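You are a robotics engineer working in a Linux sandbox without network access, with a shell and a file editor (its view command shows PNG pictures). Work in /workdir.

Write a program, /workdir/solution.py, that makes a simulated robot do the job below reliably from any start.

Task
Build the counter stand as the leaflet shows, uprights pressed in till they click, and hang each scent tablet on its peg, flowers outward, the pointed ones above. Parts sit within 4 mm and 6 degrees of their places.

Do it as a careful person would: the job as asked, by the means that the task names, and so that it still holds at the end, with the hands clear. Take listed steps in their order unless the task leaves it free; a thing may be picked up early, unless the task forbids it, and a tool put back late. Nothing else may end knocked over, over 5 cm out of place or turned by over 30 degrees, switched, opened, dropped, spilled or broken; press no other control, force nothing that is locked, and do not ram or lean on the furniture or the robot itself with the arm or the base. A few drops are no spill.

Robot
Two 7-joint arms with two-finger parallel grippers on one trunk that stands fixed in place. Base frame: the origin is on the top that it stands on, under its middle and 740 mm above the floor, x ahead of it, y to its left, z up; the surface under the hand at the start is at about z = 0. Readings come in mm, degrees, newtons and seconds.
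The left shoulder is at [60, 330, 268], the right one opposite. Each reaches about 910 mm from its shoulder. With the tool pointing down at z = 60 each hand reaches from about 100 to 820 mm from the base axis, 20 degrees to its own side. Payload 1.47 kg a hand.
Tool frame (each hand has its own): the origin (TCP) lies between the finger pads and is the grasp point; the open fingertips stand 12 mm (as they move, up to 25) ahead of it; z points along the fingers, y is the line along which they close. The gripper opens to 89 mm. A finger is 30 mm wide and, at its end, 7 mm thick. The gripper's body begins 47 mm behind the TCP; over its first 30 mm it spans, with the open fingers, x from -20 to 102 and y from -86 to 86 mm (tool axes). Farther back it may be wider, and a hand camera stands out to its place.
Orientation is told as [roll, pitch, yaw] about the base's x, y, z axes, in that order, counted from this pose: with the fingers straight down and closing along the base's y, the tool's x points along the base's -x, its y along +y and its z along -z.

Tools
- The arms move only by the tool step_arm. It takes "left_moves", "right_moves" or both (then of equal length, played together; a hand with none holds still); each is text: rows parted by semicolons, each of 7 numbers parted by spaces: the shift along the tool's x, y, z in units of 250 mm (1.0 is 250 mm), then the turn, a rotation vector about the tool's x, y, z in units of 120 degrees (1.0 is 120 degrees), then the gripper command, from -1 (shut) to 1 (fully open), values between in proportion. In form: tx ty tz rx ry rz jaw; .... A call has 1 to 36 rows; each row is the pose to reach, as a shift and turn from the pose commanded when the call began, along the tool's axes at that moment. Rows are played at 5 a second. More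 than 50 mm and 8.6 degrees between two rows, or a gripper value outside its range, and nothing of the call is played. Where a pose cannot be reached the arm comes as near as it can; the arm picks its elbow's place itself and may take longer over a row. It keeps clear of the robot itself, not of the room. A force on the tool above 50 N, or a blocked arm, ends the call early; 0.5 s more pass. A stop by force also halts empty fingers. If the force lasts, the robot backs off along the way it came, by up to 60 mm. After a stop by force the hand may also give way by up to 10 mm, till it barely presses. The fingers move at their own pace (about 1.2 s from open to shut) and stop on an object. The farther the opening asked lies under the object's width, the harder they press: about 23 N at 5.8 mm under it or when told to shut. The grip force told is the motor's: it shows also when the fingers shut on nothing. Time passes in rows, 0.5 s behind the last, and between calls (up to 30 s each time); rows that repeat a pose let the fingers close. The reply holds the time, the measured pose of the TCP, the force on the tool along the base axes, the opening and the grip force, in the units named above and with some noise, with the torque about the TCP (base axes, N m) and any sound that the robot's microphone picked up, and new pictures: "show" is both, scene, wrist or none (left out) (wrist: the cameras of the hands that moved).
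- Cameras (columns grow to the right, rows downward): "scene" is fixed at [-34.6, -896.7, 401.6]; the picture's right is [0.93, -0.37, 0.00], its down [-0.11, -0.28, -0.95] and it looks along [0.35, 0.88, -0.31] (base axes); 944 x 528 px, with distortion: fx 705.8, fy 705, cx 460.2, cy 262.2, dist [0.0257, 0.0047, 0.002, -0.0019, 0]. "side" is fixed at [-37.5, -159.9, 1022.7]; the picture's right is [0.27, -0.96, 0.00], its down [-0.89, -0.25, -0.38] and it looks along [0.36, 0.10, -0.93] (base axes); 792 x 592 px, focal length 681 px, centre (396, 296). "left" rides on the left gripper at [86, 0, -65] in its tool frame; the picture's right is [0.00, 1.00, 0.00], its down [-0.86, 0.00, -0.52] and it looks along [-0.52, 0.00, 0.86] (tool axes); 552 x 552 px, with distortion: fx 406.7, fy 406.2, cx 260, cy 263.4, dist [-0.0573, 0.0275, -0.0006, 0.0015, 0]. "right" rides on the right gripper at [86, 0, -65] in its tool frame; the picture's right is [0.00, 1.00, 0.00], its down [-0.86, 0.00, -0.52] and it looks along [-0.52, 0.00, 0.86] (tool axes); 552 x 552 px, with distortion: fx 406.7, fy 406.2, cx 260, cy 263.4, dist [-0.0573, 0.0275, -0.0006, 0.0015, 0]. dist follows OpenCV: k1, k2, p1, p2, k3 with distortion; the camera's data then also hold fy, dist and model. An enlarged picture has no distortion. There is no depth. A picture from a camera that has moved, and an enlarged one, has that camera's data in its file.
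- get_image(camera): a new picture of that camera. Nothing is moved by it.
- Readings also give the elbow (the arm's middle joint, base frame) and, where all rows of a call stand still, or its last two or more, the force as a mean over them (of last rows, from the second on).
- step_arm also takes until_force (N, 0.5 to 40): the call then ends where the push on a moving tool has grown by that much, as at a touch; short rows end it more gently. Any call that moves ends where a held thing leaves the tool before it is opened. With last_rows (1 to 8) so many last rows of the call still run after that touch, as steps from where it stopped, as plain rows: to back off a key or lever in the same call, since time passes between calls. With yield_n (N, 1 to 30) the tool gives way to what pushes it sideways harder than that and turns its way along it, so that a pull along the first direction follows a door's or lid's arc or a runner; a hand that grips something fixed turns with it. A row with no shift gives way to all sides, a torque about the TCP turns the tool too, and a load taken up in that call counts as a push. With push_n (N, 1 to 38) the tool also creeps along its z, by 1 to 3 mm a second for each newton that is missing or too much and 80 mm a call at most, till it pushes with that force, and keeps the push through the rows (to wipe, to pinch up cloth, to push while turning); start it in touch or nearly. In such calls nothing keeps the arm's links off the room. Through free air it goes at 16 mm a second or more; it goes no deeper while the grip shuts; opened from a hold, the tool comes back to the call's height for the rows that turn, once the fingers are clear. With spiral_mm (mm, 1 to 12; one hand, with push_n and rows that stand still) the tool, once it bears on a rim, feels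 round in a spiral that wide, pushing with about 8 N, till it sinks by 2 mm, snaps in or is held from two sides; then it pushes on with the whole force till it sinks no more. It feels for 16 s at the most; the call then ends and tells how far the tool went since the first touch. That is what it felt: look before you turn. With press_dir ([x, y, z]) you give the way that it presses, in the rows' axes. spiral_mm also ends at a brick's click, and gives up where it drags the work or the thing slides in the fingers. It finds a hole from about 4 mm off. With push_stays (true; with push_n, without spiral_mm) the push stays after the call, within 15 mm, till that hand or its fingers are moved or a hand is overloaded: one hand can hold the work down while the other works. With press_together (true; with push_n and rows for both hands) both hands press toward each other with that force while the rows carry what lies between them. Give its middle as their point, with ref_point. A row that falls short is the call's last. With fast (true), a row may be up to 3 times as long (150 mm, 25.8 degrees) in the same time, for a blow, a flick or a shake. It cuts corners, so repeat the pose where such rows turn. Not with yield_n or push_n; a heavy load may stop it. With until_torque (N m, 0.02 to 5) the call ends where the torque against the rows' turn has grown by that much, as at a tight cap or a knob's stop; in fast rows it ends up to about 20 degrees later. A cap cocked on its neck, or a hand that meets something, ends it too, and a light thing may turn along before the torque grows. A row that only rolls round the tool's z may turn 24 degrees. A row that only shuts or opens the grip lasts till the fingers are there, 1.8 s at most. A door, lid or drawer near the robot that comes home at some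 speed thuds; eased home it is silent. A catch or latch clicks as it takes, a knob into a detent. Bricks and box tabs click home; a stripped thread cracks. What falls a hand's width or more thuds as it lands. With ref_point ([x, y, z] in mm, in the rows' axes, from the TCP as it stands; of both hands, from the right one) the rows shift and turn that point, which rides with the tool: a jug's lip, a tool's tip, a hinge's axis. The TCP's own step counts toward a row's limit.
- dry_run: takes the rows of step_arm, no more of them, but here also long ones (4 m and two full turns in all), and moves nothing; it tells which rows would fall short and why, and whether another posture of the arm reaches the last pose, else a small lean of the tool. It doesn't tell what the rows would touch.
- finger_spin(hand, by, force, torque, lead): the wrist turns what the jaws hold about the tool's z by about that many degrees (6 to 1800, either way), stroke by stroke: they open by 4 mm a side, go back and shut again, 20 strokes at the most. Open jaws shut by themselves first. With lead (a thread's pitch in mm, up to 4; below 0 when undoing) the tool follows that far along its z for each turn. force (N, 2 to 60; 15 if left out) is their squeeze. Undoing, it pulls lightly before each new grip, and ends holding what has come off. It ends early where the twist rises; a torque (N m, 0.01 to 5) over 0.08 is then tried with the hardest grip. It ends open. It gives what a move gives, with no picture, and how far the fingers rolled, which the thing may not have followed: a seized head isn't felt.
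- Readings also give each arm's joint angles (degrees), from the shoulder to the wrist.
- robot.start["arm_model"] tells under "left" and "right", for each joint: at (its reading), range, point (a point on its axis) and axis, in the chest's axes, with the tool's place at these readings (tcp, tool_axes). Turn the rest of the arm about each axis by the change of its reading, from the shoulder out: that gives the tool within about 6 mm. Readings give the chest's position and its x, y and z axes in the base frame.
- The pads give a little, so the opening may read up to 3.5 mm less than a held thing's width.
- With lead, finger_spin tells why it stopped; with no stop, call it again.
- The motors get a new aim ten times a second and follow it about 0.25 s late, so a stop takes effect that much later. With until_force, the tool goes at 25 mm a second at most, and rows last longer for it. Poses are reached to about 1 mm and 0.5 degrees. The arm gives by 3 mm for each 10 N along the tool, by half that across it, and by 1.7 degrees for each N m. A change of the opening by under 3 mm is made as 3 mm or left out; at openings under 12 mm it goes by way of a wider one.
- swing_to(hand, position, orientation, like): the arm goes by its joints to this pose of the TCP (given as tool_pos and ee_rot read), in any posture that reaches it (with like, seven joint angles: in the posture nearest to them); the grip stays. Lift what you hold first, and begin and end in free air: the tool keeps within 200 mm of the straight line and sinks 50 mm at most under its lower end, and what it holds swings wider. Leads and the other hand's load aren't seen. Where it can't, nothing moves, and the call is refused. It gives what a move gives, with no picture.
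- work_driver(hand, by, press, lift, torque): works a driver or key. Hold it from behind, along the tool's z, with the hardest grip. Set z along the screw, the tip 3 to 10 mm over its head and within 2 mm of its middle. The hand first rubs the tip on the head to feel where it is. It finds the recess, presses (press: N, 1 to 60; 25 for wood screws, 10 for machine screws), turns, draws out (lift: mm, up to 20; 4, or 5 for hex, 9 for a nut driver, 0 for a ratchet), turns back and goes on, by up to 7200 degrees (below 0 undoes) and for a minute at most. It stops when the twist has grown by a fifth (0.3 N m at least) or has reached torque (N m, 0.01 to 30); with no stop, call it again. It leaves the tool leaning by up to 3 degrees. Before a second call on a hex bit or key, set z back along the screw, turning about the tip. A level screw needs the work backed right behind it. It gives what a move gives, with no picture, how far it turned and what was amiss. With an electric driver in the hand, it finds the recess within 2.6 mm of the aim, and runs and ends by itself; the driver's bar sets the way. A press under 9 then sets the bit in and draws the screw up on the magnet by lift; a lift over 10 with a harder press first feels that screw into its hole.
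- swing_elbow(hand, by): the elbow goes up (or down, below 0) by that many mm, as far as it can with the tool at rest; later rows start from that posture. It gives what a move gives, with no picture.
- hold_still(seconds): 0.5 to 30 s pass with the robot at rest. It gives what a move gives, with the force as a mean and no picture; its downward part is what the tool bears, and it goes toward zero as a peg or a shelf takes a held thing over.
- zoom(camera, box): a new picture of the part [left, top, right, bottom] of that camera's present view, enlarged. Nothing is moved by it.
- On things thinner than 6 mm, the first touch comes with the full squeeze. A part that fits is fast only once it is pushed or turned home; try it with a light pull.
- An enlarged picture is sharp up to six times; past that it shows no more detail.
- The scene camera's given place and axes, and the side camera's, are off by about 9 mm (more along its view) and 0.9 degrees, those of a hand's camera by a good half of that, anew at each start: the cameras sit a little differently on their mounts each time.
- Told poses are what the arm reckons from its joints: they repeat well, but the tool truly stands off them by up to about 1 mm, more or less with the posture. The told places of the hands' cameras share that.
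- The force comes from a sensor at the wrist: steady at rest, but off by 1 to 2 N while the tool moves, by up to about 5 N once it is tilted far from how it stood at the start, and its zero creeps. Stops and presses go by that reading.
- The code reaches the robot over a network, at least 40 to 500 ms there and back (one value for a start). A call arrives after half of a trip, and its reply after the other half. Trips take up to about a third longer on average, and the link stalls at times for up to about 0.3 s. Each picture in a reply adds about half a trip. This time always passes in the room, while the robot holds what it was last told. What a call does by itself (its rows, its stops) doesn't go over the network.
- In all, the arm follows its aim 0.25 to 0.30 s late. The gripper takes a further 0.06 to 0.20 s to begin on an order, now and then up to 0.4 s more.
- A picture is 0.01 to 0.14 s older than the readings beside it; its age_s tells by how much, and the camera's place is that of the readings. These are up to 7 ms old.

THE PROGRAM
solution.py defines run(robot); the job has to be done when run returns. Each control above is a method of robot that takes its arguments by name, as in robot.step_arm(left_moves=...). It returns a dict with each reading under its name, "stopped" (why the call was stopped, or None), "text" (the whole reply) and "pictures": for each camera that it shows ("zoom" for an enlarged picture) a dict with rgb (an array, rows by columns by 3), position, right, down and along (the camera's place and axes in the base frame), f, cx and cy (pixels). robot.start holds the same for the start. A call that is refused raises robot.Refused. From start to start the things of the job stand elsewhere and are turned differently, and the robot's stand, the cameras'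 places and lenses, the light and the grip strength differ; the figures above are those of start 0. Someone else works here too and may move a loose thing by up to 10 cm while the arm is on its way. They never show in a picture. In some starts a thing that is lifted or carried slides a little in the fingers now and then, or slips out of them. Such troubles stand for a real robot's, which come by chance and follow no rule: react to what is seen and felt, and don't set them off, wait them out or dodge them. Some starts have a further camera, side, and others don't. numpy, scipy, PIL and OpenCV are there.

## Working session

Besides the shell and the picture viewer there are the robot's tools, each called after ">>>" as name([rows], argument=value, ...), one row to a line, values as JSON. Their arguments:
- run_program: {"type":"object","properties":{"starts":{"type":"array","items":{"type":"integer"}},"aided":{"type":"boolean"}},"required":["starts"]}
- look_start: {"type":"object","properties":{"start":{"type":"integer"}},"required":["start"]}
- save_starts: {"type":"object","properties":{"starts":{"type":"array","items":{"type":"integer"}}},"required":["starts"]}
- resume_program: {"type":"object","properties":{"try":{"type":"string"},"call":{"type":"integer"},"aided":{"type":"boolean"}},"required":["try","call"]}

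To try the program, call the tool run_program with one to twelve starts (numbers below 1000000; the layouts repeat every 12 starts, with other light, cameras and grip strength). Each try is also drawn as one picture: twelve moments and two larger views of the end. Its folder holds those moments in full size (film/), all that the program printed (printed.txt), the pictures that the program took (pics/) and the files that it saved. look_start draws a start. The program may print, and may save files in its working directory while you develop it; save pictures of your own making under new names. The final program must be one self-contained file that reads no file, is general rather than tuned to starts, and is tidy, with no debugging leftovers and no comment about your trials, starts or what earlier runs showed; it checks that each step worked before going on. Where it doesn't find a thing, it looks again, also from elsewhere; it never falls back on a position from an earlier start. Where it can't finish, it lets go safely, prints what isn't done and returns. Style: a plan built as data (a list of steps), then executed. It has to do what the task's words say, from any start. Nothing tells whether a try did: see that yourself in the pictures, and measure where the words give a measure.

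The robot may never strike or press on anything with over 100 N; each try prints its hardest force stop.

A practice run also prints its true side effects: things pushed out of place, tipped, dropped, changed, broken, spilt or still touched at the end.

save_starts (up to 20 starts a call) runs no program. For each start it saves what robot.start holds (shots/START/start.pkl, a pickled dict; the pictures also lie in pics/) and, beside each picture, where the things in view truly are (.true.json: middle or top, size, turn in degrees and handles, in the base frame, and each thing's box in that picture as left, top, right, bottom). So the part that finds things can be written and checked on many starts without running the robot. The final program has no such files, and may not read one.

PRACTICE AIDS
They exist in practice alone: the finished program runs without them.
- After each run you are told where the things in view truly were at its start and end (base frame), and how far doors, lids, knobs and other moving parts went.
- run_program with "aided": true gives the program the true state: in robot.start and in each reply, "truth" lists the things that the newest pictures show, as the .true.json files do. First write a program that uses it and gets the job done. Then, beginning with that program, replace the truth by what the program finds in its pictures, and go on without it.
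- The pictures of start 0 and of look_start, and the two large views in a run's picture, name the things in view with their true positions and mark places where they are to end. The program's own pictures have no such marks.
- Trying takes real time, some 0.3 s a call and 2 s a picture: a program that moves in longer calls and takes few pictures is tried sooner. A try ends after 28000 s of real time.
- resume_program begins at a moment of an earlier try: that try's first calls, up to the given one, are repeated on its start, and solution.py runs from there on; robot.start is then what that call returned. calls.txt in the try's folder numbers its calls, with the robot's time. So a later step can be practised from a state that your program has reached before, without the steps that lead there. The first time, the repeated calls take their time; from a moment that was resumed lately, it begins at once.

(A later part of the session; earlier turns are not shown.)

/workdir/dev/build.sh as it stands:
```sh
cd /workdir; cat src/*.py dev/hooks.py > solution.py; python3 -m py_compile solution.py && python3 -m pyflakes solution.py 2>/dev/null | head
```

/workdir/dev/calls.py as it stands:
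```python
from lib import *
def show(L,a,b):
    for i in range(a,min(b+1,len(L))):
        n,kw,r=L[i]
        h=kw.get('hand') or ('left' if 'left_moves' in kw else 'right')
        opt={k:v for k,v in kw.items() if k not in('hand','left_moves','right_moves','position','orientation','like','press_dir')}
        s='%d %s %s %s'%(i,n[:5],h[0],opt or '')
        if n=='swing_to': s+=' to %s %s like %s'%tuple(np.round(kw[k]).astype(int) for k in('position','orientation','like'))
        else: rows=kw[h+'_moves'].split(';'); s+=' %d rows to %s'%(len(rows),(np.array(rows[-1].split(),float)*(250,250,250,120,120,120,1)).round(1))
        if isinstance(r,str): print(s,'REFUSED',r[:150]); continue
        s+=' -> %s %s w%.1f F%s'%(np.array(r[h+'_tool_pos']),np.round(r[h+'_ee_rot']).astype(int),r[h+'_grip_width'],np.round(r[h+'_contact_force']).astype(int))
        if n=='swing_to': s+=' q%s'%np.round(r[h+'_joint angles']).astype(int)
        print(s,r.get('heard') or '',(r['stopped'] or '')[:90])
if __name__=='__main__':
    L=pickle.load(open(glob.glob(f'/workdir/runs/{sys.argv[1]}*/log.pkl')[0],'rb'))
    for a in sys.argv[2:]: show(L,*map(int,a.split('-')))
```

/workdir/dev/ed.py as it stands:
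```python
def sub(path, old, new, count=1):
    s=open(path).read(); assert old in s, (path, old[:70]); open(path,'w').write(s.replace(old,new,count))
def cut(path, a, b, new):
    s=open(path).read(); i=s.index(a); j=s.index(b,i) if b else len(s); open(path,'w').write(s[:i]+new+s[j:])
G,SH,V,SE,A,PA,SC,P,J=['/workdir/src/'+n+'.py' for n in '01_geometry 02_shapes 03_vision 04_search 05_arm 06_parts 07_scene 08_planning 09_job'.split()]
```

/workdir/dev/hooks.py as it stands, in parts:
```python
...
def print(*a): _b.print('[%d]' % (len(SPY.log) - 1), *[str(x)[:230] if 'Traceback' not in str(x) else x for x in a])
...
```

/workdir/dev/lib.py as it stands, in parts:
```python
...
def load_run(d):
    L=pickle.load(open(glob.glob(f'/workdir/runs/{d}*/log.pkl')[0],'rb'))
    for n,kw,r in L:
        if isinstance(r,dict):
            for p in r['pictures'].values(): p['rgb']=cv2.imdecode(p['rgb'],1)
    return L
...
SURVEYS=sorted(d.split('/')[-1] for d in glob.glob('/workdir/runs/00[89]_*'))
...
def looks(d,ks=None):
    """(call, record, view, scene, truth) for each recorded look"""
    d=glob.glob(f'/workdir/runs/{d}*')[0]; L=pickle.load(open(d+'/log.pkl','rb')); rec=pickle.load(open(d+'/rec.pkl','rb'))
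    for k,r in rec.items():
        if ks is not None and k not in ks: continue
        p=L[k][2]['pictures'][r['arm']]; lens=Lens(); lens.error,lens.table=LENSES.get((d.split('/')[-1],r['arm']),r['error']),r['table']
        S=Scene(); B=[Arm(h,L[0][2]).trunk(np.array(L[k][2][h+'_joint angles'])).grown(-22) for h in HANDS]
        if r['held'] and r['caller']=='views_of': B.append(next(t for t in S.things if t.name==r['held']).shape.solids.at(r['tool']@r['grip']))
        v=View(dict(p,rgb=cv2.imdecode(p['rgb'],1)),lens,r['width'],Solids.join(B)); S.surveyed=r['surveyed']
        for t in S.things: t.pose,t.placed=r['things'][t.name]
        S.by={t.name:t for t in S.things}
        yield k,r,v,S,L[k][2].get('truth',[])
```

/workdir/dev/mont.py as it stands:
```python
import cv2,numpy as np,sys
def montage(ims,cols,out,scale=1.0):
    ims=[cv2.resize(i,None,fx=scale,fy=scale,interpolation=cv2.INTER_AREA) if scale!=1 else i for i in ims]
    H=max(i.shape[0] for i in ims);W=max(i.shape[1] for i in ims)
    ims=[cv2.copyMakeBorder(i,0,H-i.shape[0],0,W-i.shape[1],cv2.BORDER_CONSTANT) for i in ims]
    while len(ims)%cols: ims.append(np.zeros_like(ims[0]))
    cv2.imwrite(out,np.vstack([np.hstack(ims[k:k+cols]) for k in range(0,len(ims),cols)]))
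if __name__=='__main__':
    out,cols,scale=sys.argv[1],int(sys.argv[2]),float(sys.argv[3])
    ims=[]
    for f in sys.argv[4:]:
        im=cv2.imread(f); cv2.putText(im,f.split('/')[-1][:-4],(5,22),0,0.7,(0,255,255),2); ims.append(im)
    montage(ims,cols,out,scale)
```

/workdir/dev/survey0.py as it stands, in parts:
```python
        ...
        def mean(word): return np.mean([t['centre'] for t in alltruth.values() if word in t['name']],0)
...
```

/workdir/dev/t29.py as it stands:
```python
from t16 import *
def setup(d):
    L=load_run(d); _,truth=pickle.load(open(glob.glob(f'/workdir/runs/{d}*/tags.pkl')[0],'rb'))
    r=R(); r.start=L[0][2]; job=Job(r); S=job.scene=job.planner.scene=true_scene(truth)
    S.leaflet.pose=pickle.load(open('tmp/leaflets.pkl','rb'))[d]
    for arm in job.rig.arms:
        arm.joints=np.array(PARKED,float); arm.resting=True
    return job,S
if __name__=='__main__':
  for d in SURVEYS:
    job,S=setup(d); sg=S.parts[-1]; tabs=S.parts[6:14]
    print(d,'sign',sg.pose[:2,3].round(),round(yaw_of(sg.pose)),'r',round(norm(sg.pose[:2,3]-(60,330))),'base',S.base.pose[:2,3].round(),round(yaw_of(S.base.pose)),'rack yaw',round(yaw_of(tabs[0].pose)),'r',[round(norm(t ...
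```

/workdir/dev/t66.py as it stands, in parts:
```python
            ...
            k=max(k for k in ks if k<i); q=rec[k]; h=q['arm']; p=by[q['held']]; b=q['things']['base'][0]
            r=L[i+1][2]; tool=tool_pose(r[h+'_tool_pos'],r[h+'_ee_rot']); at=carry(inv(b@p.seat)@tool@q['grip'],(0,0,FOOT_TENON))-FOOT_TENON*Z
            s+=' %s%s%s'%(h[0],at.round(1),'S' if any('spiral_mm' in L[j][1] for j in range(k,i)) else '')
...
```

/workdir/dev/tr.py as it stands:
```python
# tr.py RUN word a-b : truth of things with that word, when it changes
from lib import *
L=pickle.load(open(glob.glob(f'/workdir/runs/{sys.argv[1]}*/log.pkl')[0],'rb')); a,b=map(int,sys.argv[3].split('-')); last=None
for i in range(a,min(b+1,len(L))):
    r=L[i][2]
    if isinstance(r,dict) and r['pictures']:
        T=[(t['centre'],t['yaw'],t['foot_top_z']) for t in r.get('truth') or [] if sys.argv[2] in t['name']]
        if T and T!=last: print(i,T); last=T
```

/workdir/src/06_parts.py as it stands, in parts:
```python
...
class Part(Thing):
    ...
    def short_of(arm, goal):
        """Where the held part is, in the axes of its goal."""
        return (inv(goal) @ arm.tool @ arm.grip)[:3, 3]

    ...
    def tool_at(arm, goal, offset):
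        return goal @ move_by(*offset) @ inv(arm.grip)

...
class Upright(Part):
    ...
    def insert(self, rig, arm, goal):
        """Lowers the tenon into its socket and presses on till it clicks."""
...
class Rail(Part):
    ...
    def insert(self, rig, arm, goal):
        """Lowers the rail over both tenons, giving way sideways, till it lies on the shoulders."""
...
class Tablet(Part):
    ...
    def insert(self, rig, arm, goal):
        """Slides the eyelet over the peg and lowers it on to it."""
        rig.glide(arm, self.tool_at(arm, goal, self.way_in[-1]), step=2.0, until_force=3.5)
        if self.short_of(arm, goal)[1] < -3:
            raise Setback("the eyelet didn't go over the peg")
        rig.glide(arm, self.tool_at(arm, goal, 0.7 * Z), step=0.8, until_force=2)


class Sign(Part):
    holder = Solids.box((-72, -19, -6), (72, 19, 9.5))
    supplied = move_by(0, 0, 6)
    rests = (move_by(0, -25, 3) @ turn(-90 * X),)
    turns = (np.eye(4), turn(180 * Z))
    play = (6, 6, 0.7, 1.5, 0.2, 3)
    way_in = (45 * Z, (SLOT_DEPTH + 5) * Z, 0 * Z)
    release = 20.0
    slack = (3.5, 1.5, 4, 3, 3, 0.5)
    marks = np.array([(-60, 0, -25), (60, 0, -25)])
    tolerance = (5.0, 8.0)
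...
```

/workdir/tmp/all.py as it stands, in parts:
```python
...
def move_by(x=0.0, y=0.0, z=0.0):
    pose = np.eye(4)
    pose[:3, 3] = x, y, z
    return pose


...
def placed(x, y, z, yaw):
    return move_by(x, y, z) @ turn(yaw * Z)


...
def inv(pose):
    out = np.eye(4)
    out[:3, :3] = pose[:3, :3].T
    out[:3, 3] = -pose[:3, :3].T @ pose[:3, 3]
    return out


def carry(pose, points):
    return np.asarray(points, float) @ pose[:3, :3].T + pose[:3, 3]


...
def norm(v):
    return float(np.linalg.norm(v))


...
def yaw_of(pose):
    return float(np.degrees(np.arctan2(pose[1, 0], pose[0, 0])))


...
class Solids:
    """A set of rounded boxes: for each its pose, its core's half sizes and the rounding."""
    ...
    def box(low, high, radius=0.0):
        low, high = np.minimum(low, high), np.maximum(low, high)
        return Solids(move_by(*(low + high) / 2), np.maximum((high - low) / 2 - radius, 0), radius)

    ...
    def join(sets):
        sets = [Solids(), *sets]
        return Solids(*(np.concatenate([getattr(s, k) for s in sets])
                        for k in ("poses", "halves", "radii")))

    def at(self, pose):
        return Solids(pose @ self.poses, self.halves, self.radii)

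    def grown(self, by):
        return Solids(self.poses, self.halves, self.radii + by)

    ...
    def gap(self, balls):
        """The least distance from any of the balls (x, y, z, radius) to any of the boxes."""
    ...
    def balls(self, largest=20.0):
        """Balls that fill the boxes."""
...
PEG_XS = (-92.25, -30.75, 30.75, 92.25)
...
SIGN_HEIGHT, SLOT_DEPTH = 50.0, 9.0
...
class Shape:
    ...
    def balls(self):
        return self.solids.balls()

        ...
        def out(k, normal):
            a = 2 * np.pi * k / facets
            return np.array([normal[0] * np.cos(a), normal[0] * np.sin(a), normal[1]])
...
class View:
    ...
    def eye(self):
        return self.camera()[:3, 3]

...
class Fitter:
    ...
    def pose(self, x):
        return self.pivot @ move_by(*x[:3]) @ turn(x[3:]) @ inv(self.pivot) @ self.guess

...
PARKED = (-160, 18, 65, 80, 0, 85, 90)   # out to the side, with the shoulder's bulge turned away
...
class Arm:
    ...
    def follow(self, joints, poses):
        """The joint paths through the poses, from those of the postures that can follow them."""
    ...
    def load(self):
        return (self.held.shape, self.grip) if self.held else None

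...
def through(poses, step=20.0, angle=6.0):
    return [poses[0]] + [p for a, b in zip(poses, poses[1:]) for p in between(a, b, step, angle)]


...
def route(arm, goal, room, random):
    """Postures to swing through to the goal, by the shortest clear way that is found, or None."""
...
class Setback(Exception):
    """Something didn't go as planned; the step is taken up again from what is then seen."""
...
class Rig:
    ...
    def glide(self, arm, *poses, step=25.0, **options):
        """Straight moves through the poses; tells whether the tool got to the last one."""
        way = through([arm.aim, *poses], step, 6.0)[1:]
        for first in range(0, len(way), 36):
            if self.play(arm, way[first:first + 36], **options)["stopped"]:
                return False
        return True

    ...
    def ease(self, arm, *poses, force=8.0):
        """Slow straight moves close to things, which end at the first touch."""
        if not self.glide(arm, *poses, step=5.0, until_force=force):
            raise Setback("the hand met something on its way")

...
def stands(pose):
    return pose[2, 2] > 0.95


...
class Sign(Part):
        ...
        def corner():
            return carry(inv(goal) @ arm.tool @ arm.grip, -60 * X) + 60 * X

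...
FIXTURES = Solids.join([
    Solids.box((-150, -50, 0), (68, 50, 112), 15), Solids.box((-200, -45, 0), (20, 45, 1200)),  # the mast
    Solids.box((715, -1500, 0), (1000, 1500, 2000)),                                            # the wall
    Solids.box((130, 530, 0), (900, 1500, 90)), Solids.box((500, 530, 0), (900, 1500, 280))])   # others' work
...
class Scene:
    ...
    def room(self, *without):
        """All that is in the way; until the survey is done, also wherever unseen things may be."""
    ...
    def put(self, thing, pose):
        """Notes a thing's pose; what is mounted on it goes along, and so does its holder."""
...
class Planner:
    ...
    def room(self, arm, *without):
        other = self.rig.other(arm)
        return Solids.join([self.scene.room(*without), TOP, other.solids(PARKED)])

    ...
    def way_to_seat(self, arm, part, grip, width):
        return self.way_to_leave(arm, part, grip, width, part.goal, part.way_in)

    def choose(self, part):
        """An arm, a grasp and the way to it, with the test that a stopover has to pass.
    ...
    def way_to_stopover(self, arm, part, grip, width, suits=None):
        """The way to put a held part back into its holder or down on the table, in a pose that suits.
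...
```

View /workdir/tmp/a.png

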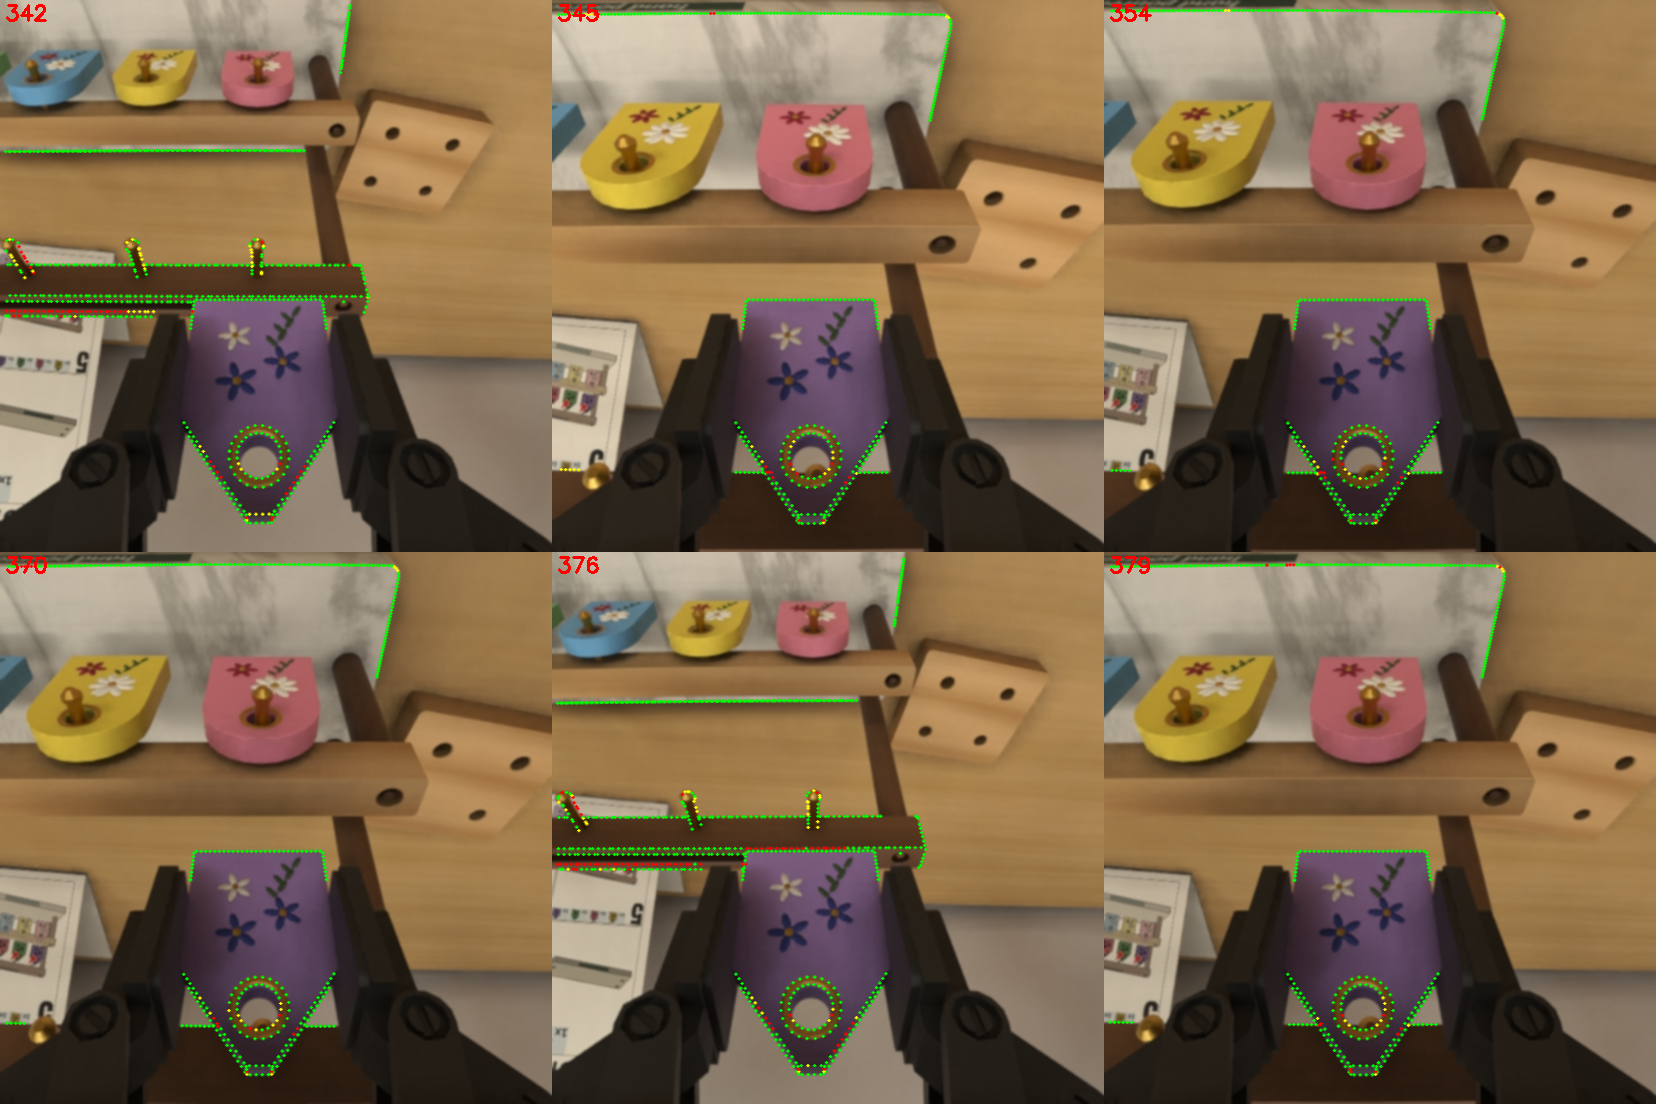

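```bash
cd /workdir && export OMP_NUM_THREADS=1 && cat > dev/t73.py <<'E'
# true offset of the eyelet from the peg at insertion
from lib import *
rows=[]
for d in sorted(glob.glob('runs/02[034]_*')):
    L=pickle.load(open(d+'/log.pkl','rb')); rec=pickle.load(open(d+'/rec.pkl','rb'))
    for i,(n,kw,r) in enumerate(L):
        if kw.get('until_force')!=3.5 or i-2 not in rec: continue
        q=rec[i-2]; h=q['arm']; T=L[i-2][2]['truth']; p0=np.array(L[i-2][2][h+'_tool_pos']); p1=np.array(r[h+'_tool_pos'])
        up='pointed' in q['held']; peg=(('purple','green','pink','yellow') if up else ('pink','yellow','blue','green')).index(q['held'].split()[0])
        t=min((t for t in T if 'tablet' in t['name']),key=lambda t:norm(np.array(t['centre'])-p0))
        B=[t for t in T if 'base' in t['name']]
        if not B: continue
        base=placed(*B[0]['centre'][:2],0,yaw_of(q['things']['base'][0]))
        c=carry(inv(base),np.array(t['centre'])+p1-p0); want=(PEG_XS[peg],0,(186 if up else 102)+8.5-49+31)
        low=L[i+1][2] if L[i+1][1].get('until_force')==2 else None
        rows.append((up,peg,h=='left',c[0]-want[0],c[2]-want[2],bool(r['stopped']),-1 if low is None else bool(low['stopped'])))
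R=np.array(rows,float)
for up in (0,1):
    for left in (0,1):
        s=R[(R[:,0]==up)&(R[:,2]==left)]
        if len(s): print('up',up,'left',left,len(s),'dx %.2f+-%.2f dz %.2f+-%.2f'%(s[:,3].mean(),s[:,3].std(),s[:,4].mean(),s[:,4].std()),'stopped',s[:,5].sum(),'touch on lowering %.2f'%(s[:,6]==1).mean(), 'dx by peg',[round(s[s[:,1]==k,3].mean(),1) for k in range(4) if (s[:,1]==k).any()])
print(R[R[:,5]==1].round(1))
E
python3 dev/t73.py
```

```text
up 0 left 0 30 dx -0.14+-0.63 dz -0.56+-0.76 stopped 0.0 touch on lowering 0.23 dx by peg [np.float64(-0.3), np.float64(-0.2), np.float64(0.0), np.float64(-0.0)]
up 0 left 1 63 dx -0.27+-0.64 dz -0.81+-0.70 stopped 1.0 touch on lowering 0.14 dx by peg [np.float64(-0.2), np.float64(-0.2), np.float64(-0.4), np.float64(-0.3)]
up 1 left 0 34 dx 0.02+-0.96 dz 0.49+-0.64 stopped 0.0 touch on lowering 0.00 dx by peg [np.float64(-0.8), np.float64(-0.0), np.float64(0.4), np.float64(0.7)]
up 1 left 1 61 dx -0.18+-0.80 dz -0.30+-0.81 stopped 3.0 touch on lowering 0.10 dx by peg [np.float64(-0.4), np.float64(-0.2), np.float64(-0.1), np.float64(-0.0)]
[[ 0.   1.   1.  -0.7 -2.4  1.  -1. ]
 [ 1.   0.   1.   1.5 -1.7  1.  -1. ]
 [ 1.   0.   1.   1.2 -0.7  1.  -1. ]
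 [ 1.   0.   1.   1.1 -1.3  1.  -1. ]]
```

```bash
cd /workdir && export OMP_NUM_THREADS=1 && python3 - <<'E'
import sys; sys.path.insert(0,'dev')
from ed import *
cut(PA,'''        """Slides the eyelet over the peg and lowers it on to it."""''','''

class Sign(Part):''','''        """Slides the eyelet over the peg, feeling about the aim if it meets the tip, and lowers it."""
        for x, z in ((0, 0.5), (0, 2), (1.6, 0), (-1.6, 0)):
            entry, end = (self.tool_at(arm, goal, offset + (x, 0, z)) for offset in self.way_in[1:])
            rig.ease(arm, entry)
            rig.glide(arm, end, step=2.0, until_force=3.5)
            if self.short_of(arm, goal)[1] > -3:
                break
        else:
            raise Setback("the eyelet didn't go over the peg")
        rig.glide(arm, self.tool_at(arm, goal, (x, 0, 0.7)), step=0.8, until_force=2)
''')
E
sed -n '/def insert/,/^class Sign/p' src/06_parts.py | tail -18; python3 dev/calls.py 024_start151 445-468 | cut -c1-180 | grep -v show; python3 dev/calls.py 024_start146 84-104 | cut -c1-260 | grep -v show; python3 dev/tr.py 024_start149 slotted 1-175 | cut -c1-200;  python3 dev/tr.py 024_start150 slotted 1-175 | cut -c1-200
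```

```text
        def held_at(x, y, z, tilt=6.0):
            return goal @ move_by(x, y, z) @ turn(-tilt * Y, -60 * X) @ inv(arm.grip)
        for across in (0, -1.2, 1.2):
            rig.move(arm, held_at(8, across, SLOT_DEPTH + 6))
            rig.glide(arm, held_at(8, across, -5), step=0.8, until_force=2.5)
            if corner()[2] < 4:
                break
        else:
            raise Setback("its corner didn't go into the slot")
        height = corner()[2] + 3.5
        rig.move(arm, held_at(8, across, height))
        if rig.glide(arm, held_at(-9.5, across, height), step=0.5, until_force=2.5):
            raise Setback("its corner didn't meet the slot's end")
        along = corner()[0]
        rig.glide(arm, *(held_at(along, across, height, tilt) for tilt in np.linspace(5.5, 0, 9)),
                  held_at(along, across, height - 7, 0), step=1.0, until_force=4)
        if self.short_of(arm, goal)[2] > height + 1:
            raise Setback("the sign didn't go into the slot")
445 step_ r  5 rows to [ -0.9  -0.  109.5  -0.2  -0.1   0.1  -1. ] -> [412.5 -14.  291.2] [  0   0 -86] w6.0 F[0 0 1]  
446 step_ r {'until_force': 8.0} 7 rows to [-0.  0. 31.  0.  0.  0. -1.] -> [412.8 -14.  259.3] [  0   0 -86] w6.0 F[0 0 1]  
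448 step_ r {'until_force': 8.0} 1 rows to [-0.5 -0.8  0.   0.5  0.  -0.  -1. ] -> [411.6 -14.9 259.3] [  0   0 -86] w6.0 F[0 1 1]  
449 step_ r  2 rows to [-2.8 -0.  -7.1 -0.  -6.   0.  -1. ] -> [412.6 -17.9 266.7] [  0  -6 -86] w6.0 F[0 1 1]  
450 step_ r {'until_force': 2.5} 26 rows to [ 2.1  0.1 19.9  0.   0.   0.  -1. ] -> [412.1 -17.4 256.8] [  0  -6 -86] w6.0 F[0 1 2]  stopped in row 16 (right hand): the force on th
451 step_ r  1 rows to [-1.1 -1.2 -9.9  0.   0.   0.  -1. ] -> [411.  -17.3 266.7] [  0  -6 -86] w6.0 F[0 1 1]  
452 step_ r {'until_force': 2.5} 26 rows to [ 2.1  0.1 19.9  0.   0.   0.  -1. ] -> [411.6 -17.8 259.7] [  0  -6 -87] w6.0 F[1 1 0]  stopped in row 11 (right hand): the force on th
453 step_ r  1 rows to [-0.7  2.4 -6.9  0.   0.   0.  -1. ] -> [413.6 -17.1 267.2] [  0  -6 -86] w6.0 F[0 1 1]  
454 step_ r {'until_force': 2.5} 26 rows to [ 2.1  0.1 19.9  0.   0.   0.  -1. ] -> [413.7 -17.  256.6] [  0  -6 -86] w6.0 F[0 0 2]  stopped in row 18 (right hand): the force on th
455 step_ r  6 rows to [ 0.  0.  0.  0.  0.  0. -1.] -> [413.7 -17.  256.6] [  0  -6 -86] w6.0 F[0 1 2]  
456 step_ r  14 rows to [ -10.9   -1.2 -142.9   -0.3    6.    -0.1   -1. ] -> [412.5 -13.1 399.1] [  0   0 -86] w6.0 F[0 1 0]  
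457 swing r  to [413 -14 400] [  0   0 -86] like [ 42   1   0  87   0  92 -52] -> [412.4 -14.2 400.2] [  0   0 -86] w6.0 F[0 1 1] q[ 42   1   0  88   0  92 -52]  
459 step_ r  5 rows to [ -0.3  -0.6 105.6   0.3   1.7   0.1  -1. ] -> [412.1 -14.6 295.2] [  0   2 -86] w6.0 F[0 0 1]  
460 step_ r {'until_force': 8.0} 7 rows to [-0.9  0.2 31.   0.   0.   0.  -1. ] -> [412.1 -14.6 263.9] [  0   2 -86] w6.0 F[0 0 1]  
462 step_ r {'until_force': 8.0} 1 rows to [-0.9 -0.4  0.2  0.1  0.2  0.1 -1. ] -> [411.2 -15.3 263.5] [ -1   2 -86] w6.0 F[0 0 1]  
463 step_ r  1 rows to [-2.2 -0.  -7.2 -0.  -6.   0.  -1. ] -> [411.7 -17.4 270.6] [  0  -4 -86] w6.0 F[0 1 1]  
464 step_ r {'until_force': 2.5} 26 rows to [ 1.5  0.2 19.9  0.   0.   0.  -1. ] -> [412.4 -17.7 255.4] [  0  -4 -86] w6.0 F[0 1 2]  stopped in row 22 (right hand): the force on th
465 step_ r  1 rows to [-0.3 -0.  -3.4  0.   0.   0.  -1. ] -> [411.9 -18.3 258.4] [  0  -4 -86] w6.0 F[1 1 0]  
466 step_ r {'until_force': 2.5} 35 rows to [17.4 -0.1 -1.3  0.   0.   0.  -1. ] -> [411.5  -9.8 258.9] [ -1  -4 -86] w6.0 F[1 0 1]  stopped in row 20 (right hand): the force on th
467 step_ r {'until_force': 4} 16 rows to [-4.4  0.1 13.5  0.   6.  -0.  -1. ] -> [412.2 -14.8 252. ] [  0   2 -86] w6.0 F[1 0 1]  stopped in row 14 (right hand): the force on the 
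468 step_ r  2 rows to [ 0.   0.   0.   0.   0.   0.  -0.4] -> [412.3 -14.9 252. ] [ -1   2 -87] w26.0 F[0 0 1]  
84 swing l  to [ 412 -160  328] [ 0  0 76] like [ 54  28   0  63   0  89 -50] -> [ 411.7 -159.6  327.6] [ 0  0 76] w15.6 F[0 0 0] q[ 52  28   4  63  -2  90 -49]  
86 step_ l  5 rows to [  2.5  -0.4 110.1   0.4   0.4   0.1  -1. ] -> [ 412.  -162.5  217.8] [ 0  0 76] w15.6 F[0 0 0]  
87 step_ l {'until_force': 8.0} 7 rows to [-0.1  0.1 34.   0.   0.   0.  -1. ] -> [ 411.8 -162.5  184.2] [ 0  0 76] w15.6 F[0 0 0]  
89 step_ l {'until_force': 8.0} 1 rows to [-1.1  1.1  0.4 -0.1  0.1  0.  -1. ] -> [ 411.5 -160.6  183.5] [ 0  1 76] w15.6 F[ 0 -1  0]  
90 step_ l {'until_force': 6} 13 rows to [-0.1  0.1 25.   0.   0.   0.  -1. ] -> [ 411.3 -161.4  178.7] [ 0  1 76] w15.6 F[0 0 0]  stopped in row 7 (left hand): the force on the tool changed by as much as was asked; the c
91 step_ l {'push_n': 10, 'spiral_mm': 5} 3 rows to [ 0.  0.  0.  0.  0.  0. -1.] -> [ 416.4 -163.9  176.5] [ 1  0 76] w16.0 F[-3  2  6]  
92 step_ l  6 rows to [ 0.  0.  0.  0.  0.  0. -1.] -> [ 416.4 -163.9  176.5] [ 1  0 76] w16.0 F[-3  2  7]  
93 step_ l  13 rows to [  -2.4    6.9 -151.5    0.6   -0.3   -0.1   -1. ] -> [ 411.2 -158.2  322.8] [-1  0 76] w16.0 F[ 0 -1 -1]  
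94 swing l  to [ 412 -160  328] [ 0  0 82] like [ 54  27   0  64   0  89 -44] -> [ 411.8 -159.6  327.8] [ 0  0 82] w16.0 F[0 0 0] q[ 52  28   3  64  -1  89 -43]  
96 step_ l  5 rows to [  2.3   0.2 110.4   0.4   0.2  -0.   -1. ] -> [ 411.4 -162.4  217.9] [ 0  1 82] w16.0 F[0 0 0]  
97 step_ l {'until_force': 8.0} 7 rows to [-0.2  0.2 34.   0.   0.   0.  -1. ] -> [ 411.6 -162.4  183.3] [ 0  1 82] w16.0 F[0 0 0]  
99 step_ l {'until_force': 8.0} 1 rows to [-0.5  0.6 -0.3 -0.  -0.2  0.  -1. ] -> [ 411.5 -162.4  183.5] [ 0  0 82] w16.0 F[ 0 -1  0]  
100 step_ l {'until_force': 6} 13 rows to [-0.2  0.1 25.   0.   0.   0.  -1. ] -> [ 411.5 -162.3  162. ] [ 0  0 82] w16.0 F[-1  1  5]  
101 step_ l {'until_force': 26} 16 rows to [-0.1  0.1 15.6  0.   0.   0.  -1. ] -> [ 411.4 -164.5  160. ] [ 0  0 82] w16.0 F[-6  6 24] snap 
102 step_ l  1 rows to [ 0.  0.  0.  0.  0.  0. -1.] -> [ 411.4 -164.5  160. ] [ 0  0 82] w16.0 F[-7  6 24]  
103 step_ l  2 rows to [ 0.   0.   0.   0.   0.   0.  -0.3] -> [ 411.2 -163.5  160.3] [ 0  1 82] w29.6 F[0 0 1]  
104 step_ l  14 rows to [   0.4   -0.4 -188.2   -0.     0.    -0.    -0.3] -> [ 410.2 -162.2  330.9] [ 0  0 82] w29.6 F[0 0 0]  
7 [([482.0, -20.0, 11.0], -90.0, [0.0, 22.0])]
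164 [([494.0, 38.0, 11.0], -90.0, [0.0, 22.0])]
7 [([477.0, -115.0, 11.0], -92.0, [0.0, 22.0])]
158 [([434.0, -184.0, 11.0], -94.0, [0.0, 22.0])]
```

```bash
cd /workdir && export OMP_NUM_THREADS=1 && python3 - <<'E'
import sys; sys.path.insert(0,'dev')
from ed import *
sub(PA,"if corner()[2] < 4:","if corner()[2] < SLOT_DEPTH - 3:")
E
cat dev/t16.py; cat > dev/t74.py <<'E'
from t29 import *
def f(p,c=None): return '%4.0f %4.0f %4.0f'%(*(p[:2,3] if c is None else c[:2]),yaw_of(p))
print('base | rack | uprights | sign | plain | slotted | leaflet | shoulder')
for d in SURVEYS:
    job,S=setup(d); P=S.parts
    print(d[-2:],' | '.join([f(S.base.pose),f(P[6].pose,np.mean([t.pose[:3,3] for t in P[6:14]],0)),f(P[0].pose,np.mean([t.pose[:3,3] for t in P[:4]],0)),f(P[14].pose),f(P[4].pose),f(P[5].pose),f(S.leaflet.pose)]),job.rig.arms[0].shoulder.round())
E
python3 dev/t74.py
```

```text
# offline planner check on true layouts
from lib import *
class R: pass
def true_scene(truth):
    S=Scene(); P=true_parts(truth); S.surveyed=True
    S.base.pose=[q for n,_,q in P if n=='base'][0]; used=set()
    for p in S.parts:
        k=next(k for k,(n,_,q) in enumerate(P) if k not in used and all(w in p.name for w in n.split()))
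        used.add(k); q=P[k][2]
        S.put(p,q)
    return S
if __name__=='__main__':
  for d in [SURVEYS[int(a)] for a in sys.argv[1:]]:
    L=load_run(d); _,truth=pickle.load(open(glob.glob(f'/workdir/runs/{d}*/tags.pkl')[0],'rb'))
    r=R(); r.start=L[0][2]; job=Job(r); S=job.scene=job.planner.scene=true_scene(truth)
    T=truth_things(truth); lf=[t for t in truth if 'leaflet' in t['name'] or 'COUNTER' in t['name']]
    S.leaflet.pose=pickle.load(open('tmp/leaflets.pkl','rb'))[d]
    for arm in job.rig.arms:
        arm.joints=np.array(PARKED,float); arm.resting=True
    out=d+': '
    for p in S.parts:
        t=time.time()
        try:
            arm,g,w,_=job.planner.choose(p)
            for a in job.rig.arms: a.resting=a is not arm
            arm.joints=w.joints
            w2=job.planner.way_to_seat(arm,p,inv(g.tool),g.width)
            out+='%s%d%s%s%s%s; '%(arm.name[0],p.grasps.index(g),'' if w2 else ' STOP',''.join(' h%d'%h for x in(w,w2) if x and (h:=x.poses[0][2,3]-x.poses[1][2,3])<100),''.join(' q%d'%h for x in(w,w2) if x and abs(h:=x.joints[2])>35),' %.0fs'%(time.time()-t) if time.time()-t>3 else '')
        except Setback as e: out+='NONE(%s) %.0fs; '%(p.name,time.time()-t)
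        p.placed=True; S.put(p,p.goal)
    print(out,flush=True)
base | rack | uprights | sign | plain | slotted | leaflet | shoulder
15  414  -17  -96 |  328 -312 -105 |  398  246  -99 |  276  277  -87 |  233  -16 -120 |  546  166  102 |  522 -326  -87 [ 60. 330. 268.]
12  354  -73  -87 |  244 -352  -99 |  364  232  -93 |  214  229 -112 |  158   -8  -81 |  540  102  -78 |  456 -298  -88 [ 60. 330. 268.]
13  271   79 -113 |  362 -214  -75 |  344  360 -104 |  194  337  -58 |  106   69  -85 |  475  143  -89 |  505 -159  -89 [ 60. 330. 268.]
14  360  -24  -86 |  340 -311  -80 |  416  211  -97 |  194  248 -103 |  169    3 -112 |  527  194   80 |  557 -293  -94 [ 60. 330. 268.]
16  387  -31 -100 |  333 -299  -93 |  452  282  -70 |  212  267 -113 |  268  -26  -90 |  605  165   72 |  521 -298  -88 [ 60. 330. 268.]
17  367   -5  -84 |  257 -310  -85 |  403  251  -82 |  290  265  -86 |  180   71   77 |  495  -20  -90 |  521 -258  -91 [ 60. 330. 268.]
18  324 -136  -83 |  258 -413  -97 |  440  148  -81 |  285  128  -79 |  143    7   74 |  490 -115  -92 |  542 -312  -90 [ 60. 330. 268.]
19  371  -18  -86 |  402 -340  -53 |  451  245 -108 |  269  267  -96 |  221  -35  -87 |  506  -46  -90 |  555 -283  -86 [ 60. 330. 268.]
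20  360   74  -94 |  332 -226 -107 |  538  324  -68 |  364  360  -82 |  155   50  112 |  502   63  -88 |  552 -146  -94 [ 60. 330. 268.]
21  383  -17  -93 |  376 -276  -97 |  404  260  -96 |  290  236 -104 |  138  -26  117 |  595  171   79 |  525 -290  -90 [ 60. 330. 268.]
22  369   73  -90 |  235 -192  -78 |  539  326  -70 |  327  349  -77 |  162  114   58 |  488   86  -87 |  546  -93  -84 [ 60. 330. 268.]
23  363   89  -89 |  230 -166  -94 |  508  328 -112 |  221  354 -117 |  177  112  113 |  483   78  -92 |  527  -90  -92 [ 60. 330. 268.]
```

```bash
cd /workdir && export OMP_NUM_THREADS=1 && cat > dev/mc3.py <<'E'
# Monte Carlo over whole layouts.   mc3.py seed count
from t29 import *
def layout(seed):
    rnd=np.random.default_rng(seed); N=rnd.normal; U=rnd.uniform
    job,S=setup('009_start17'); P=S.parts
    def local(ps):
        o=placed(*np.mean([t.pose[:3,3] for t in ps],0)*(1,1,0),yaw_of(ps[0].pose)); return [inv(o)@t.pose for t in ps]
    tabs,ups=local(P[6:14]),local(P[:4])
    while True:
        bx,by=U(270,420),U(-140,100); done=[FIXTURES,*(a.column.grown(-25) for a in job.rig.arms)]
        for t in S.things: t.pose,t.stand=None,Solids()
        groups=[([S.base],[np.eye(4)],lambda:placed(bx,by,0,-92+N()*11)),
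            ([S.leaflet],[np.eye(4)],lambda:placed(U(455,560),by-U(160,310),0,-89+N()*4)),
            (P[6:14],tabs,lambda:placed(U(225,405),by-U(250,325),0,-88+N()*17)),
            (P[:4],ups,lambda:placed(U(340,545),by+U(235,310),0,-90+N()*17)),
            ([P[14]],[move_by(0,0,6)],lambda:placed(U(190,365),by+U(250,305),0,-95+N()*19)),
            ([P[4]],[np.eye(4)],lambda:placed(U(105,270),by+U(-20,140),0,-90+N()*20+180*(U()<.5))),
            ([P[5]],[np.eye(4)],lambda:placed(bx+U(115,165),by+N()*15,0,-90+N()*2) if U()<.5 else placed(U(475,610),U(100,200),0,-90+N()*13+180*(U()<.7)))]
        for things,rel,draw in groups:
            for _ in range(60):
                o=draw(); so=Solids.join([Solids.join([t.shape.solids,t.holder]).at(o@r) for t,r in zip(things,rel)])
                if Solids.join(done).gap(so.balls())>8: break
            else: break
            done.append(so)
            for t,r in zip(things,rel): S.put(t,o@r)
        else: return job,S
def travel(job,arm,joints):
    other=job.rig.other(arm); bad=''
    if not other.resting:
        if route(other,np.array(PARKED,float),job.room(other),job.random) is None: bad+='!park'
        other.joints,other.resting=np.array(PARKED,float),True
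    if route(arm,joints,job.room(arm),job.random) is None: bad+='!route'
    arm.joints,arm.resting=joints,False
    return bad
def end_of(arm,w): 
    p=arm.follow(w.joints[None],through(w.poses)); arm.joints=p[0][-1] if p else arm.joints
def chain(job,p):
    pl,S=job.planner,job.scene; out=''
    for n in range(4):
        try: arm,g,w,suits=pl.choose(p)
        except Setback: return out+'NONE'
        arm.width=g.opening; out+=travel(job,arm,w.joints)+'%s%d'%(arm.name[0],p.grasps.index(g)); end_of(arm,w)
        p.pose=None; arm.held,arm.grip,arm.width=p,inv(g.tool),g.width
        s=pl.way_to_seat(arm,p,arm.grip,g.width); st=s or pl.way_to_stopover(arm,p,arm.grip,g.width,suits)
        if st is None: arm.held=None; return out+'NOSTOP'
        out+=travel(job,arm,st.joints); end_of(arm,st); arm.held=None
        if s: return out
        p.pose=st.part_pose; out+='^' if stands(p.pose) else '_'
    return out+'LOOP'
def show(S):
    P=S.parts
    def f(p,c=None): return '%.0f %.0f %.0f'%(*(p[:2,3] if c is None else c[:2]),yaw_of(p))
    return ' | '.join([f(S.base.pose),f(P[6].pose,np.mean([t.pose[:3,3] for t in P[6:14]],0)),f(P[0].pose,np.mean([t.pose[:3,3] for t in P[:4]],0)),f(P[14].pose),f(P[4].pose),f(P[5].pose),f(S.leaflet.pose)])
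if __name__=='__main__':
    for seed in (range(int(sys.argv[1]),int(sys.argv[1])+int(sys.argv[2])) if len(sys.argv)==3 else map(int,sys.argv[3:])):
        job,S=layout(seed); t=time.process_time(); where=show(S); out=[]
        for p in S.parts: out.append(chain(job,p)); p.placed=True; S.put(p,p.goal)
        print(seed,' '.join(out),'%.0fs'%(time.process_time()-t),'::',where,flush=True)
E
(nohup python3 dev/mc3.py 0 40 > tmp/mc_a.txt 2>&1 &); (nohup python3 dev/mc3.py 100 40 > tmp/mc_b.txt 2>&1 &) ; sleep 570; cat tmp/mc_a.txt tmp/mc_b.txt | cut -c1-230
```

```text
0 l0 l0 l0 l0 l1 l1 r12^l1 r41^l1 l7 l21^l3 r14^l1 r4 r14^l1 l5 l2 43s :: 366 -75 -85 | 257 -390 -93 | 401 191 -92 | 212 212 -88 | 207 -34 -105 | 563 169 87 | 457 -357 -88
1 l0 l0 l0 l0 l1 NONE l3 l3 l1 l1 l11^l3 l1 l1 l1 r1 36s :: 347 88 -88 | 284 -221 -96 | 433 333 -95 | 226 353 -95 | 152 103 -85 | 564 125 93 | 458 -185 -87
2 l0 l0 l0 l0 l5 l1 l25^l1 l36^l1 l3 l25^l1 r14^r2 r4 r12^r2 l0 l0 35s :: 309 -68 -97 | 259 -322 -83 | 475 209 -95 | 266 218 -86 | 136 -33 -86 | 590 164 94 | 465 -318 -84
3 l0 l0 l0 l0 l1 l1 l7 l4^l1 l1 l25^l1 l25^l4 r4 r12^r4 r4 r0 38s :: 283 -83 -87 | 311 -345 -103 | 363 181 -96 | 255 172 -101 | 170 -26 -94 | 441 -86 -92 | 516 -257 -90
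4 l0 l0 l0 l0 l17 l1 l1 l3 l1 l4^l1 l10^l4 l6 l0 l0 r0 34s :: 411 -17 -74 | 314 -318 -102 | 384 270 -93 | 223 258 -108 | 133 -2 -102 | 586 128 90 | 510 -273 -95
5 l0 l0 l0 l0 l5 l5!route l3 l4^r1 r1 r12^r3 r14^r4 r4 l0 l0 l0 43s :: 391 54 -95 | 303 -269 -85 | 513 318 -110 | 308 307 -109 | 150 175 -102 | 595 148 86 | 485 -114 -89
6 l0 l0 l0 l0 l0 l1 r3 r12^r3 r1 r3 r12^r4 r2 l0 l0 r0 37s :: 351 -58 -120 | 346 -332 -77 | 365 181 -81 | 192 246 -111 | 158 -11 94 | 606 128 87 | 494 -366 -90
7 l0 l0 l0 l0 l1 l25!route l2^r1 l5^l1 l1 l10^r1 r20^r4 l0 l0 l0 r0 43s :: 364 75 -95 | 226 -236 -96 | 436 333 -84 | 235 350 -96 | 268 90 -95 | 575 109 101 | 479 -130 -93
8 l0 l0 l0 l0 l0 l16!route r3 r3 r3 r3 l0 l0 l0 l0 l3 37s :: 319 97 -107 | 311 -171 -89 | 378 346 -101 | 216 367 -88 | 108 106 87 | 592 105 -75 | 501 -119 -85
9 l0 l0 l0 l0 l1 l1 r3 r12^r8 r1 r3 r4 r2 r4 r4 r0 31s :: 401 -71 -110 | 366 -345 -64 | 401 219 -97 | 287 230 -117 | 166 6 -127 | 561 132 78 | 501 -304 -83
10 l0 l0 l0 l0 l1 l1 l1 l1 l1 l1 l2 l0 l10^l2 l4 l0 31s :: 282 -19 -80 | 335 -272 -96 | 496 272 -96 | 264 242 -59 | 111 88 83 | 429 -17 -85 | 507 -255 -88
11 l0 l0 l0 l0 l0 l16 l4^l3 l41^l1 l1 l10^l3 l14^l4 l0 l10^l4 l0 l0 43s :: 289 -20 -79 | 238 -280 -75 | 467 243 -92 | 306 245 -102 | 151 -27 98 | 438 -5 -90 | 458 -202 -91
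12 l0 l0 l0 l0 l1 l1 l3 l3 l1 l1 l1 l1 l7 l1 l4 31s :: 308 87 -84 | 346 -171 -90 | 516 322 -82 | 209 351 -112 | 152 103 -101 | 432 97 -89 | 474 -125 -94
13 l0 l0 l0 l0 l1 l1!route l2^l3 l12^l1 l1 l10^l1 l47^l1 l1 l4 l0 l4 36s :: 340 46 -93 | 230 -256 -83 | 419 313 -74 | 207 347 -107 | 214 43 -90 | 577 177 105 | 469 -146 -92
14 l0 l0 l0 l0 l1 l1 r3 r12^l1 l1 r3 r12^l0 r2 r4 r4 r0 28s :: 395 -53 -109 | 341 -359 -90 | 444 199 -84 | 346 227 -88 | 215 -68 -78 | 578 192 -77 | 515 -325 -93
100 l0 l0 l0 l0 l1 l1 l1 l1 l1 l1 l1 l1 l1 l1 l0 33s :: 395 3 -83 | 338 -290 -111 | 450 313 -90 | 325 280 -114 | 266 46 -104 | 568 141 94 | 475 -304 -91
101 l0 l0 l0 l0 l1 l1 r3 l3 l1 r3 r4 r2 r4 r2 r0 30s :: 412 -54 -85 | 381 -331 -76 | 386 242 -74 | 272 198 -103 | 200 -11 -57 | 604 179 80 | 517 -258 -88
102 l0 l0 l0 l0 l24 l1 l1 l1 l1 l3 l13^l4 l0 l0 l2 l0 31s :: 294 1 -81 | 269 -258 -113 | 500 276 -96 | 364 301 -112 | 126 -1 85 | 607 198 93 | 486 -262 -86
103 l0 l0 l0 l0 l0 l0 r3 r13^l1 l7 l25^r3 r14^l1 r4 !routel1 l1 l2 37s :: 317 -86 -85 | 304 -372 -110 | 430 221 -104 | 210 178 -100 | 132 -95 85 | 438 -92 -89 | 485 -345 -97
104 l0 l0 l0 l0 l1 NONE l1 l11^l3 l1 l3 l4 l0 l0 l0 r0 33s :: 396 26 -99 | 312 -251 -83 | 504 303 -61 | 237 315 -87 | 223 138 -67 | 592 111 96 | 468 -190 -89
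105 l0 l0 l0 l0 l1 l25!route l1 l1 l1 l1 l3 l1 l3 l1 l0 37s :: 366 98 -70 | 276 -194 -128 | 381 353 -106 | 280 373 -117 | 224 138 -90 | 590 132 91 | 508 -122 -85
106 l0 r0 r0 r0 r1 r5 r12^l1 r47^l1 r3 r12^l1 r14^r0 r4 r14^r0 r12^l1 l0 46s :: 417 -130 -87 | 233 -400 -96 | 359 111 -91 | 215 141 -76 | 251 -110 81 | 567 176 -86 | 497 -368 -90
107 l0 l0 l0 l0 l25 l1 l25^r1 r32^l1 l1 l21^r1 r14^r0 r4 r14^r0 l2 l0 44s :: 367 -25 -92 | 243 -344 -97 | 530 249 -100 | 316 273 -98 | 123 1 60 | 490 -18 -93 | 499 -334 -91
108 l0 l0 l0 l0 l0 l1 l4^l3 l12^l3 l1 l25^l3 r38^r0 r4 l4 l0 l3 38s :: 398 12 -70 | 248 -309 -101 | 365 316 -100 | 207 307 -86 | 152 6 122 | 561 156 96 | 512 -215 -91
109 l0 l0 l0 l0 l0 l1!route l3 l1 l1 l4^l1 l12^l4 l0 l0 l0 l0 35s :: 352 62 -92 | 252 -226 -92 | 545 371 -85 | 306 323 -94 | 237 195 88 | 577 116 94 | 490 -188 -87
110 l0 l0 l0 l0 l1 l1 l1 l4^l1 l1 l11^l1 l12^l0 l6 l2 l0 l1 39s :: 410 -17 -78 | 305 -306 -91 | 353 266 -100 | 247 245 -90 | 242 16 84 | 593 129 -83 | 508 -213 -89
111 l0 l0 l0 l0 l0 l0 r12^r1 r47^r1 l1 l21^l3 r14^r2 r4 r14^r2 l4 l0 39s :: 293 -99 -91 | 239 -381 -96 | 532 159 -75 | 320 155 -121 | 139 -106 84 | 432 -104 -91 | 476 -310 -93
112 l0 l0 l0 l0 l5 NONE l3 l3 l1 l1 l2 l0 l0 l0 r0 29s :: 287 63 -98 | 317 -202 -75 | 542 355 -77 | 247 325 -90 | 120 169 -101 | 500 174 -80 | 457 -109 -80
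113 l0 l0 l0 l0 l25 l1 r1 r12^r3 r1 r10^l3 r12^r4 r2 r4 r4 r0 34s :: 281 -104 -93 | 353 -390 -96 | 399 142 -83 | 227 196 -117 | 135 33 91 | 420 -107 -90 | 507 -289 -91
114 l0 l0 l0 l0 r2 r0 r3 r12^r8 r3 r12^l1 l21^l4 r2 l2 l6 l0 32s :: 379 -106 -102 | 303 -394 -92 | 362 141 -88 | 229 159 -92 | 107 -112 -104 | 529 111 91 | 529 -357 -88
```

```bash
cd /workdir && export OMP_NUM_THREADS=1 && pkill -f mc3.py; python3 - <<'E'
import sys; sys.path.insert(0,'dev')
from ed import *
sub('dev/mc3.py',"            done.append(so)\n","            done.append(so)\n            if things[0] is S.leaflet: done.append(Solids.box((-215,0,0),(215,300,100)).at(o))\n")
E
sh dev/build.sh; (nohup python3 dev/mc3.py 200 100 > tmp/mc_a.txt 2>&1 &)
```

```text
(no output)
```

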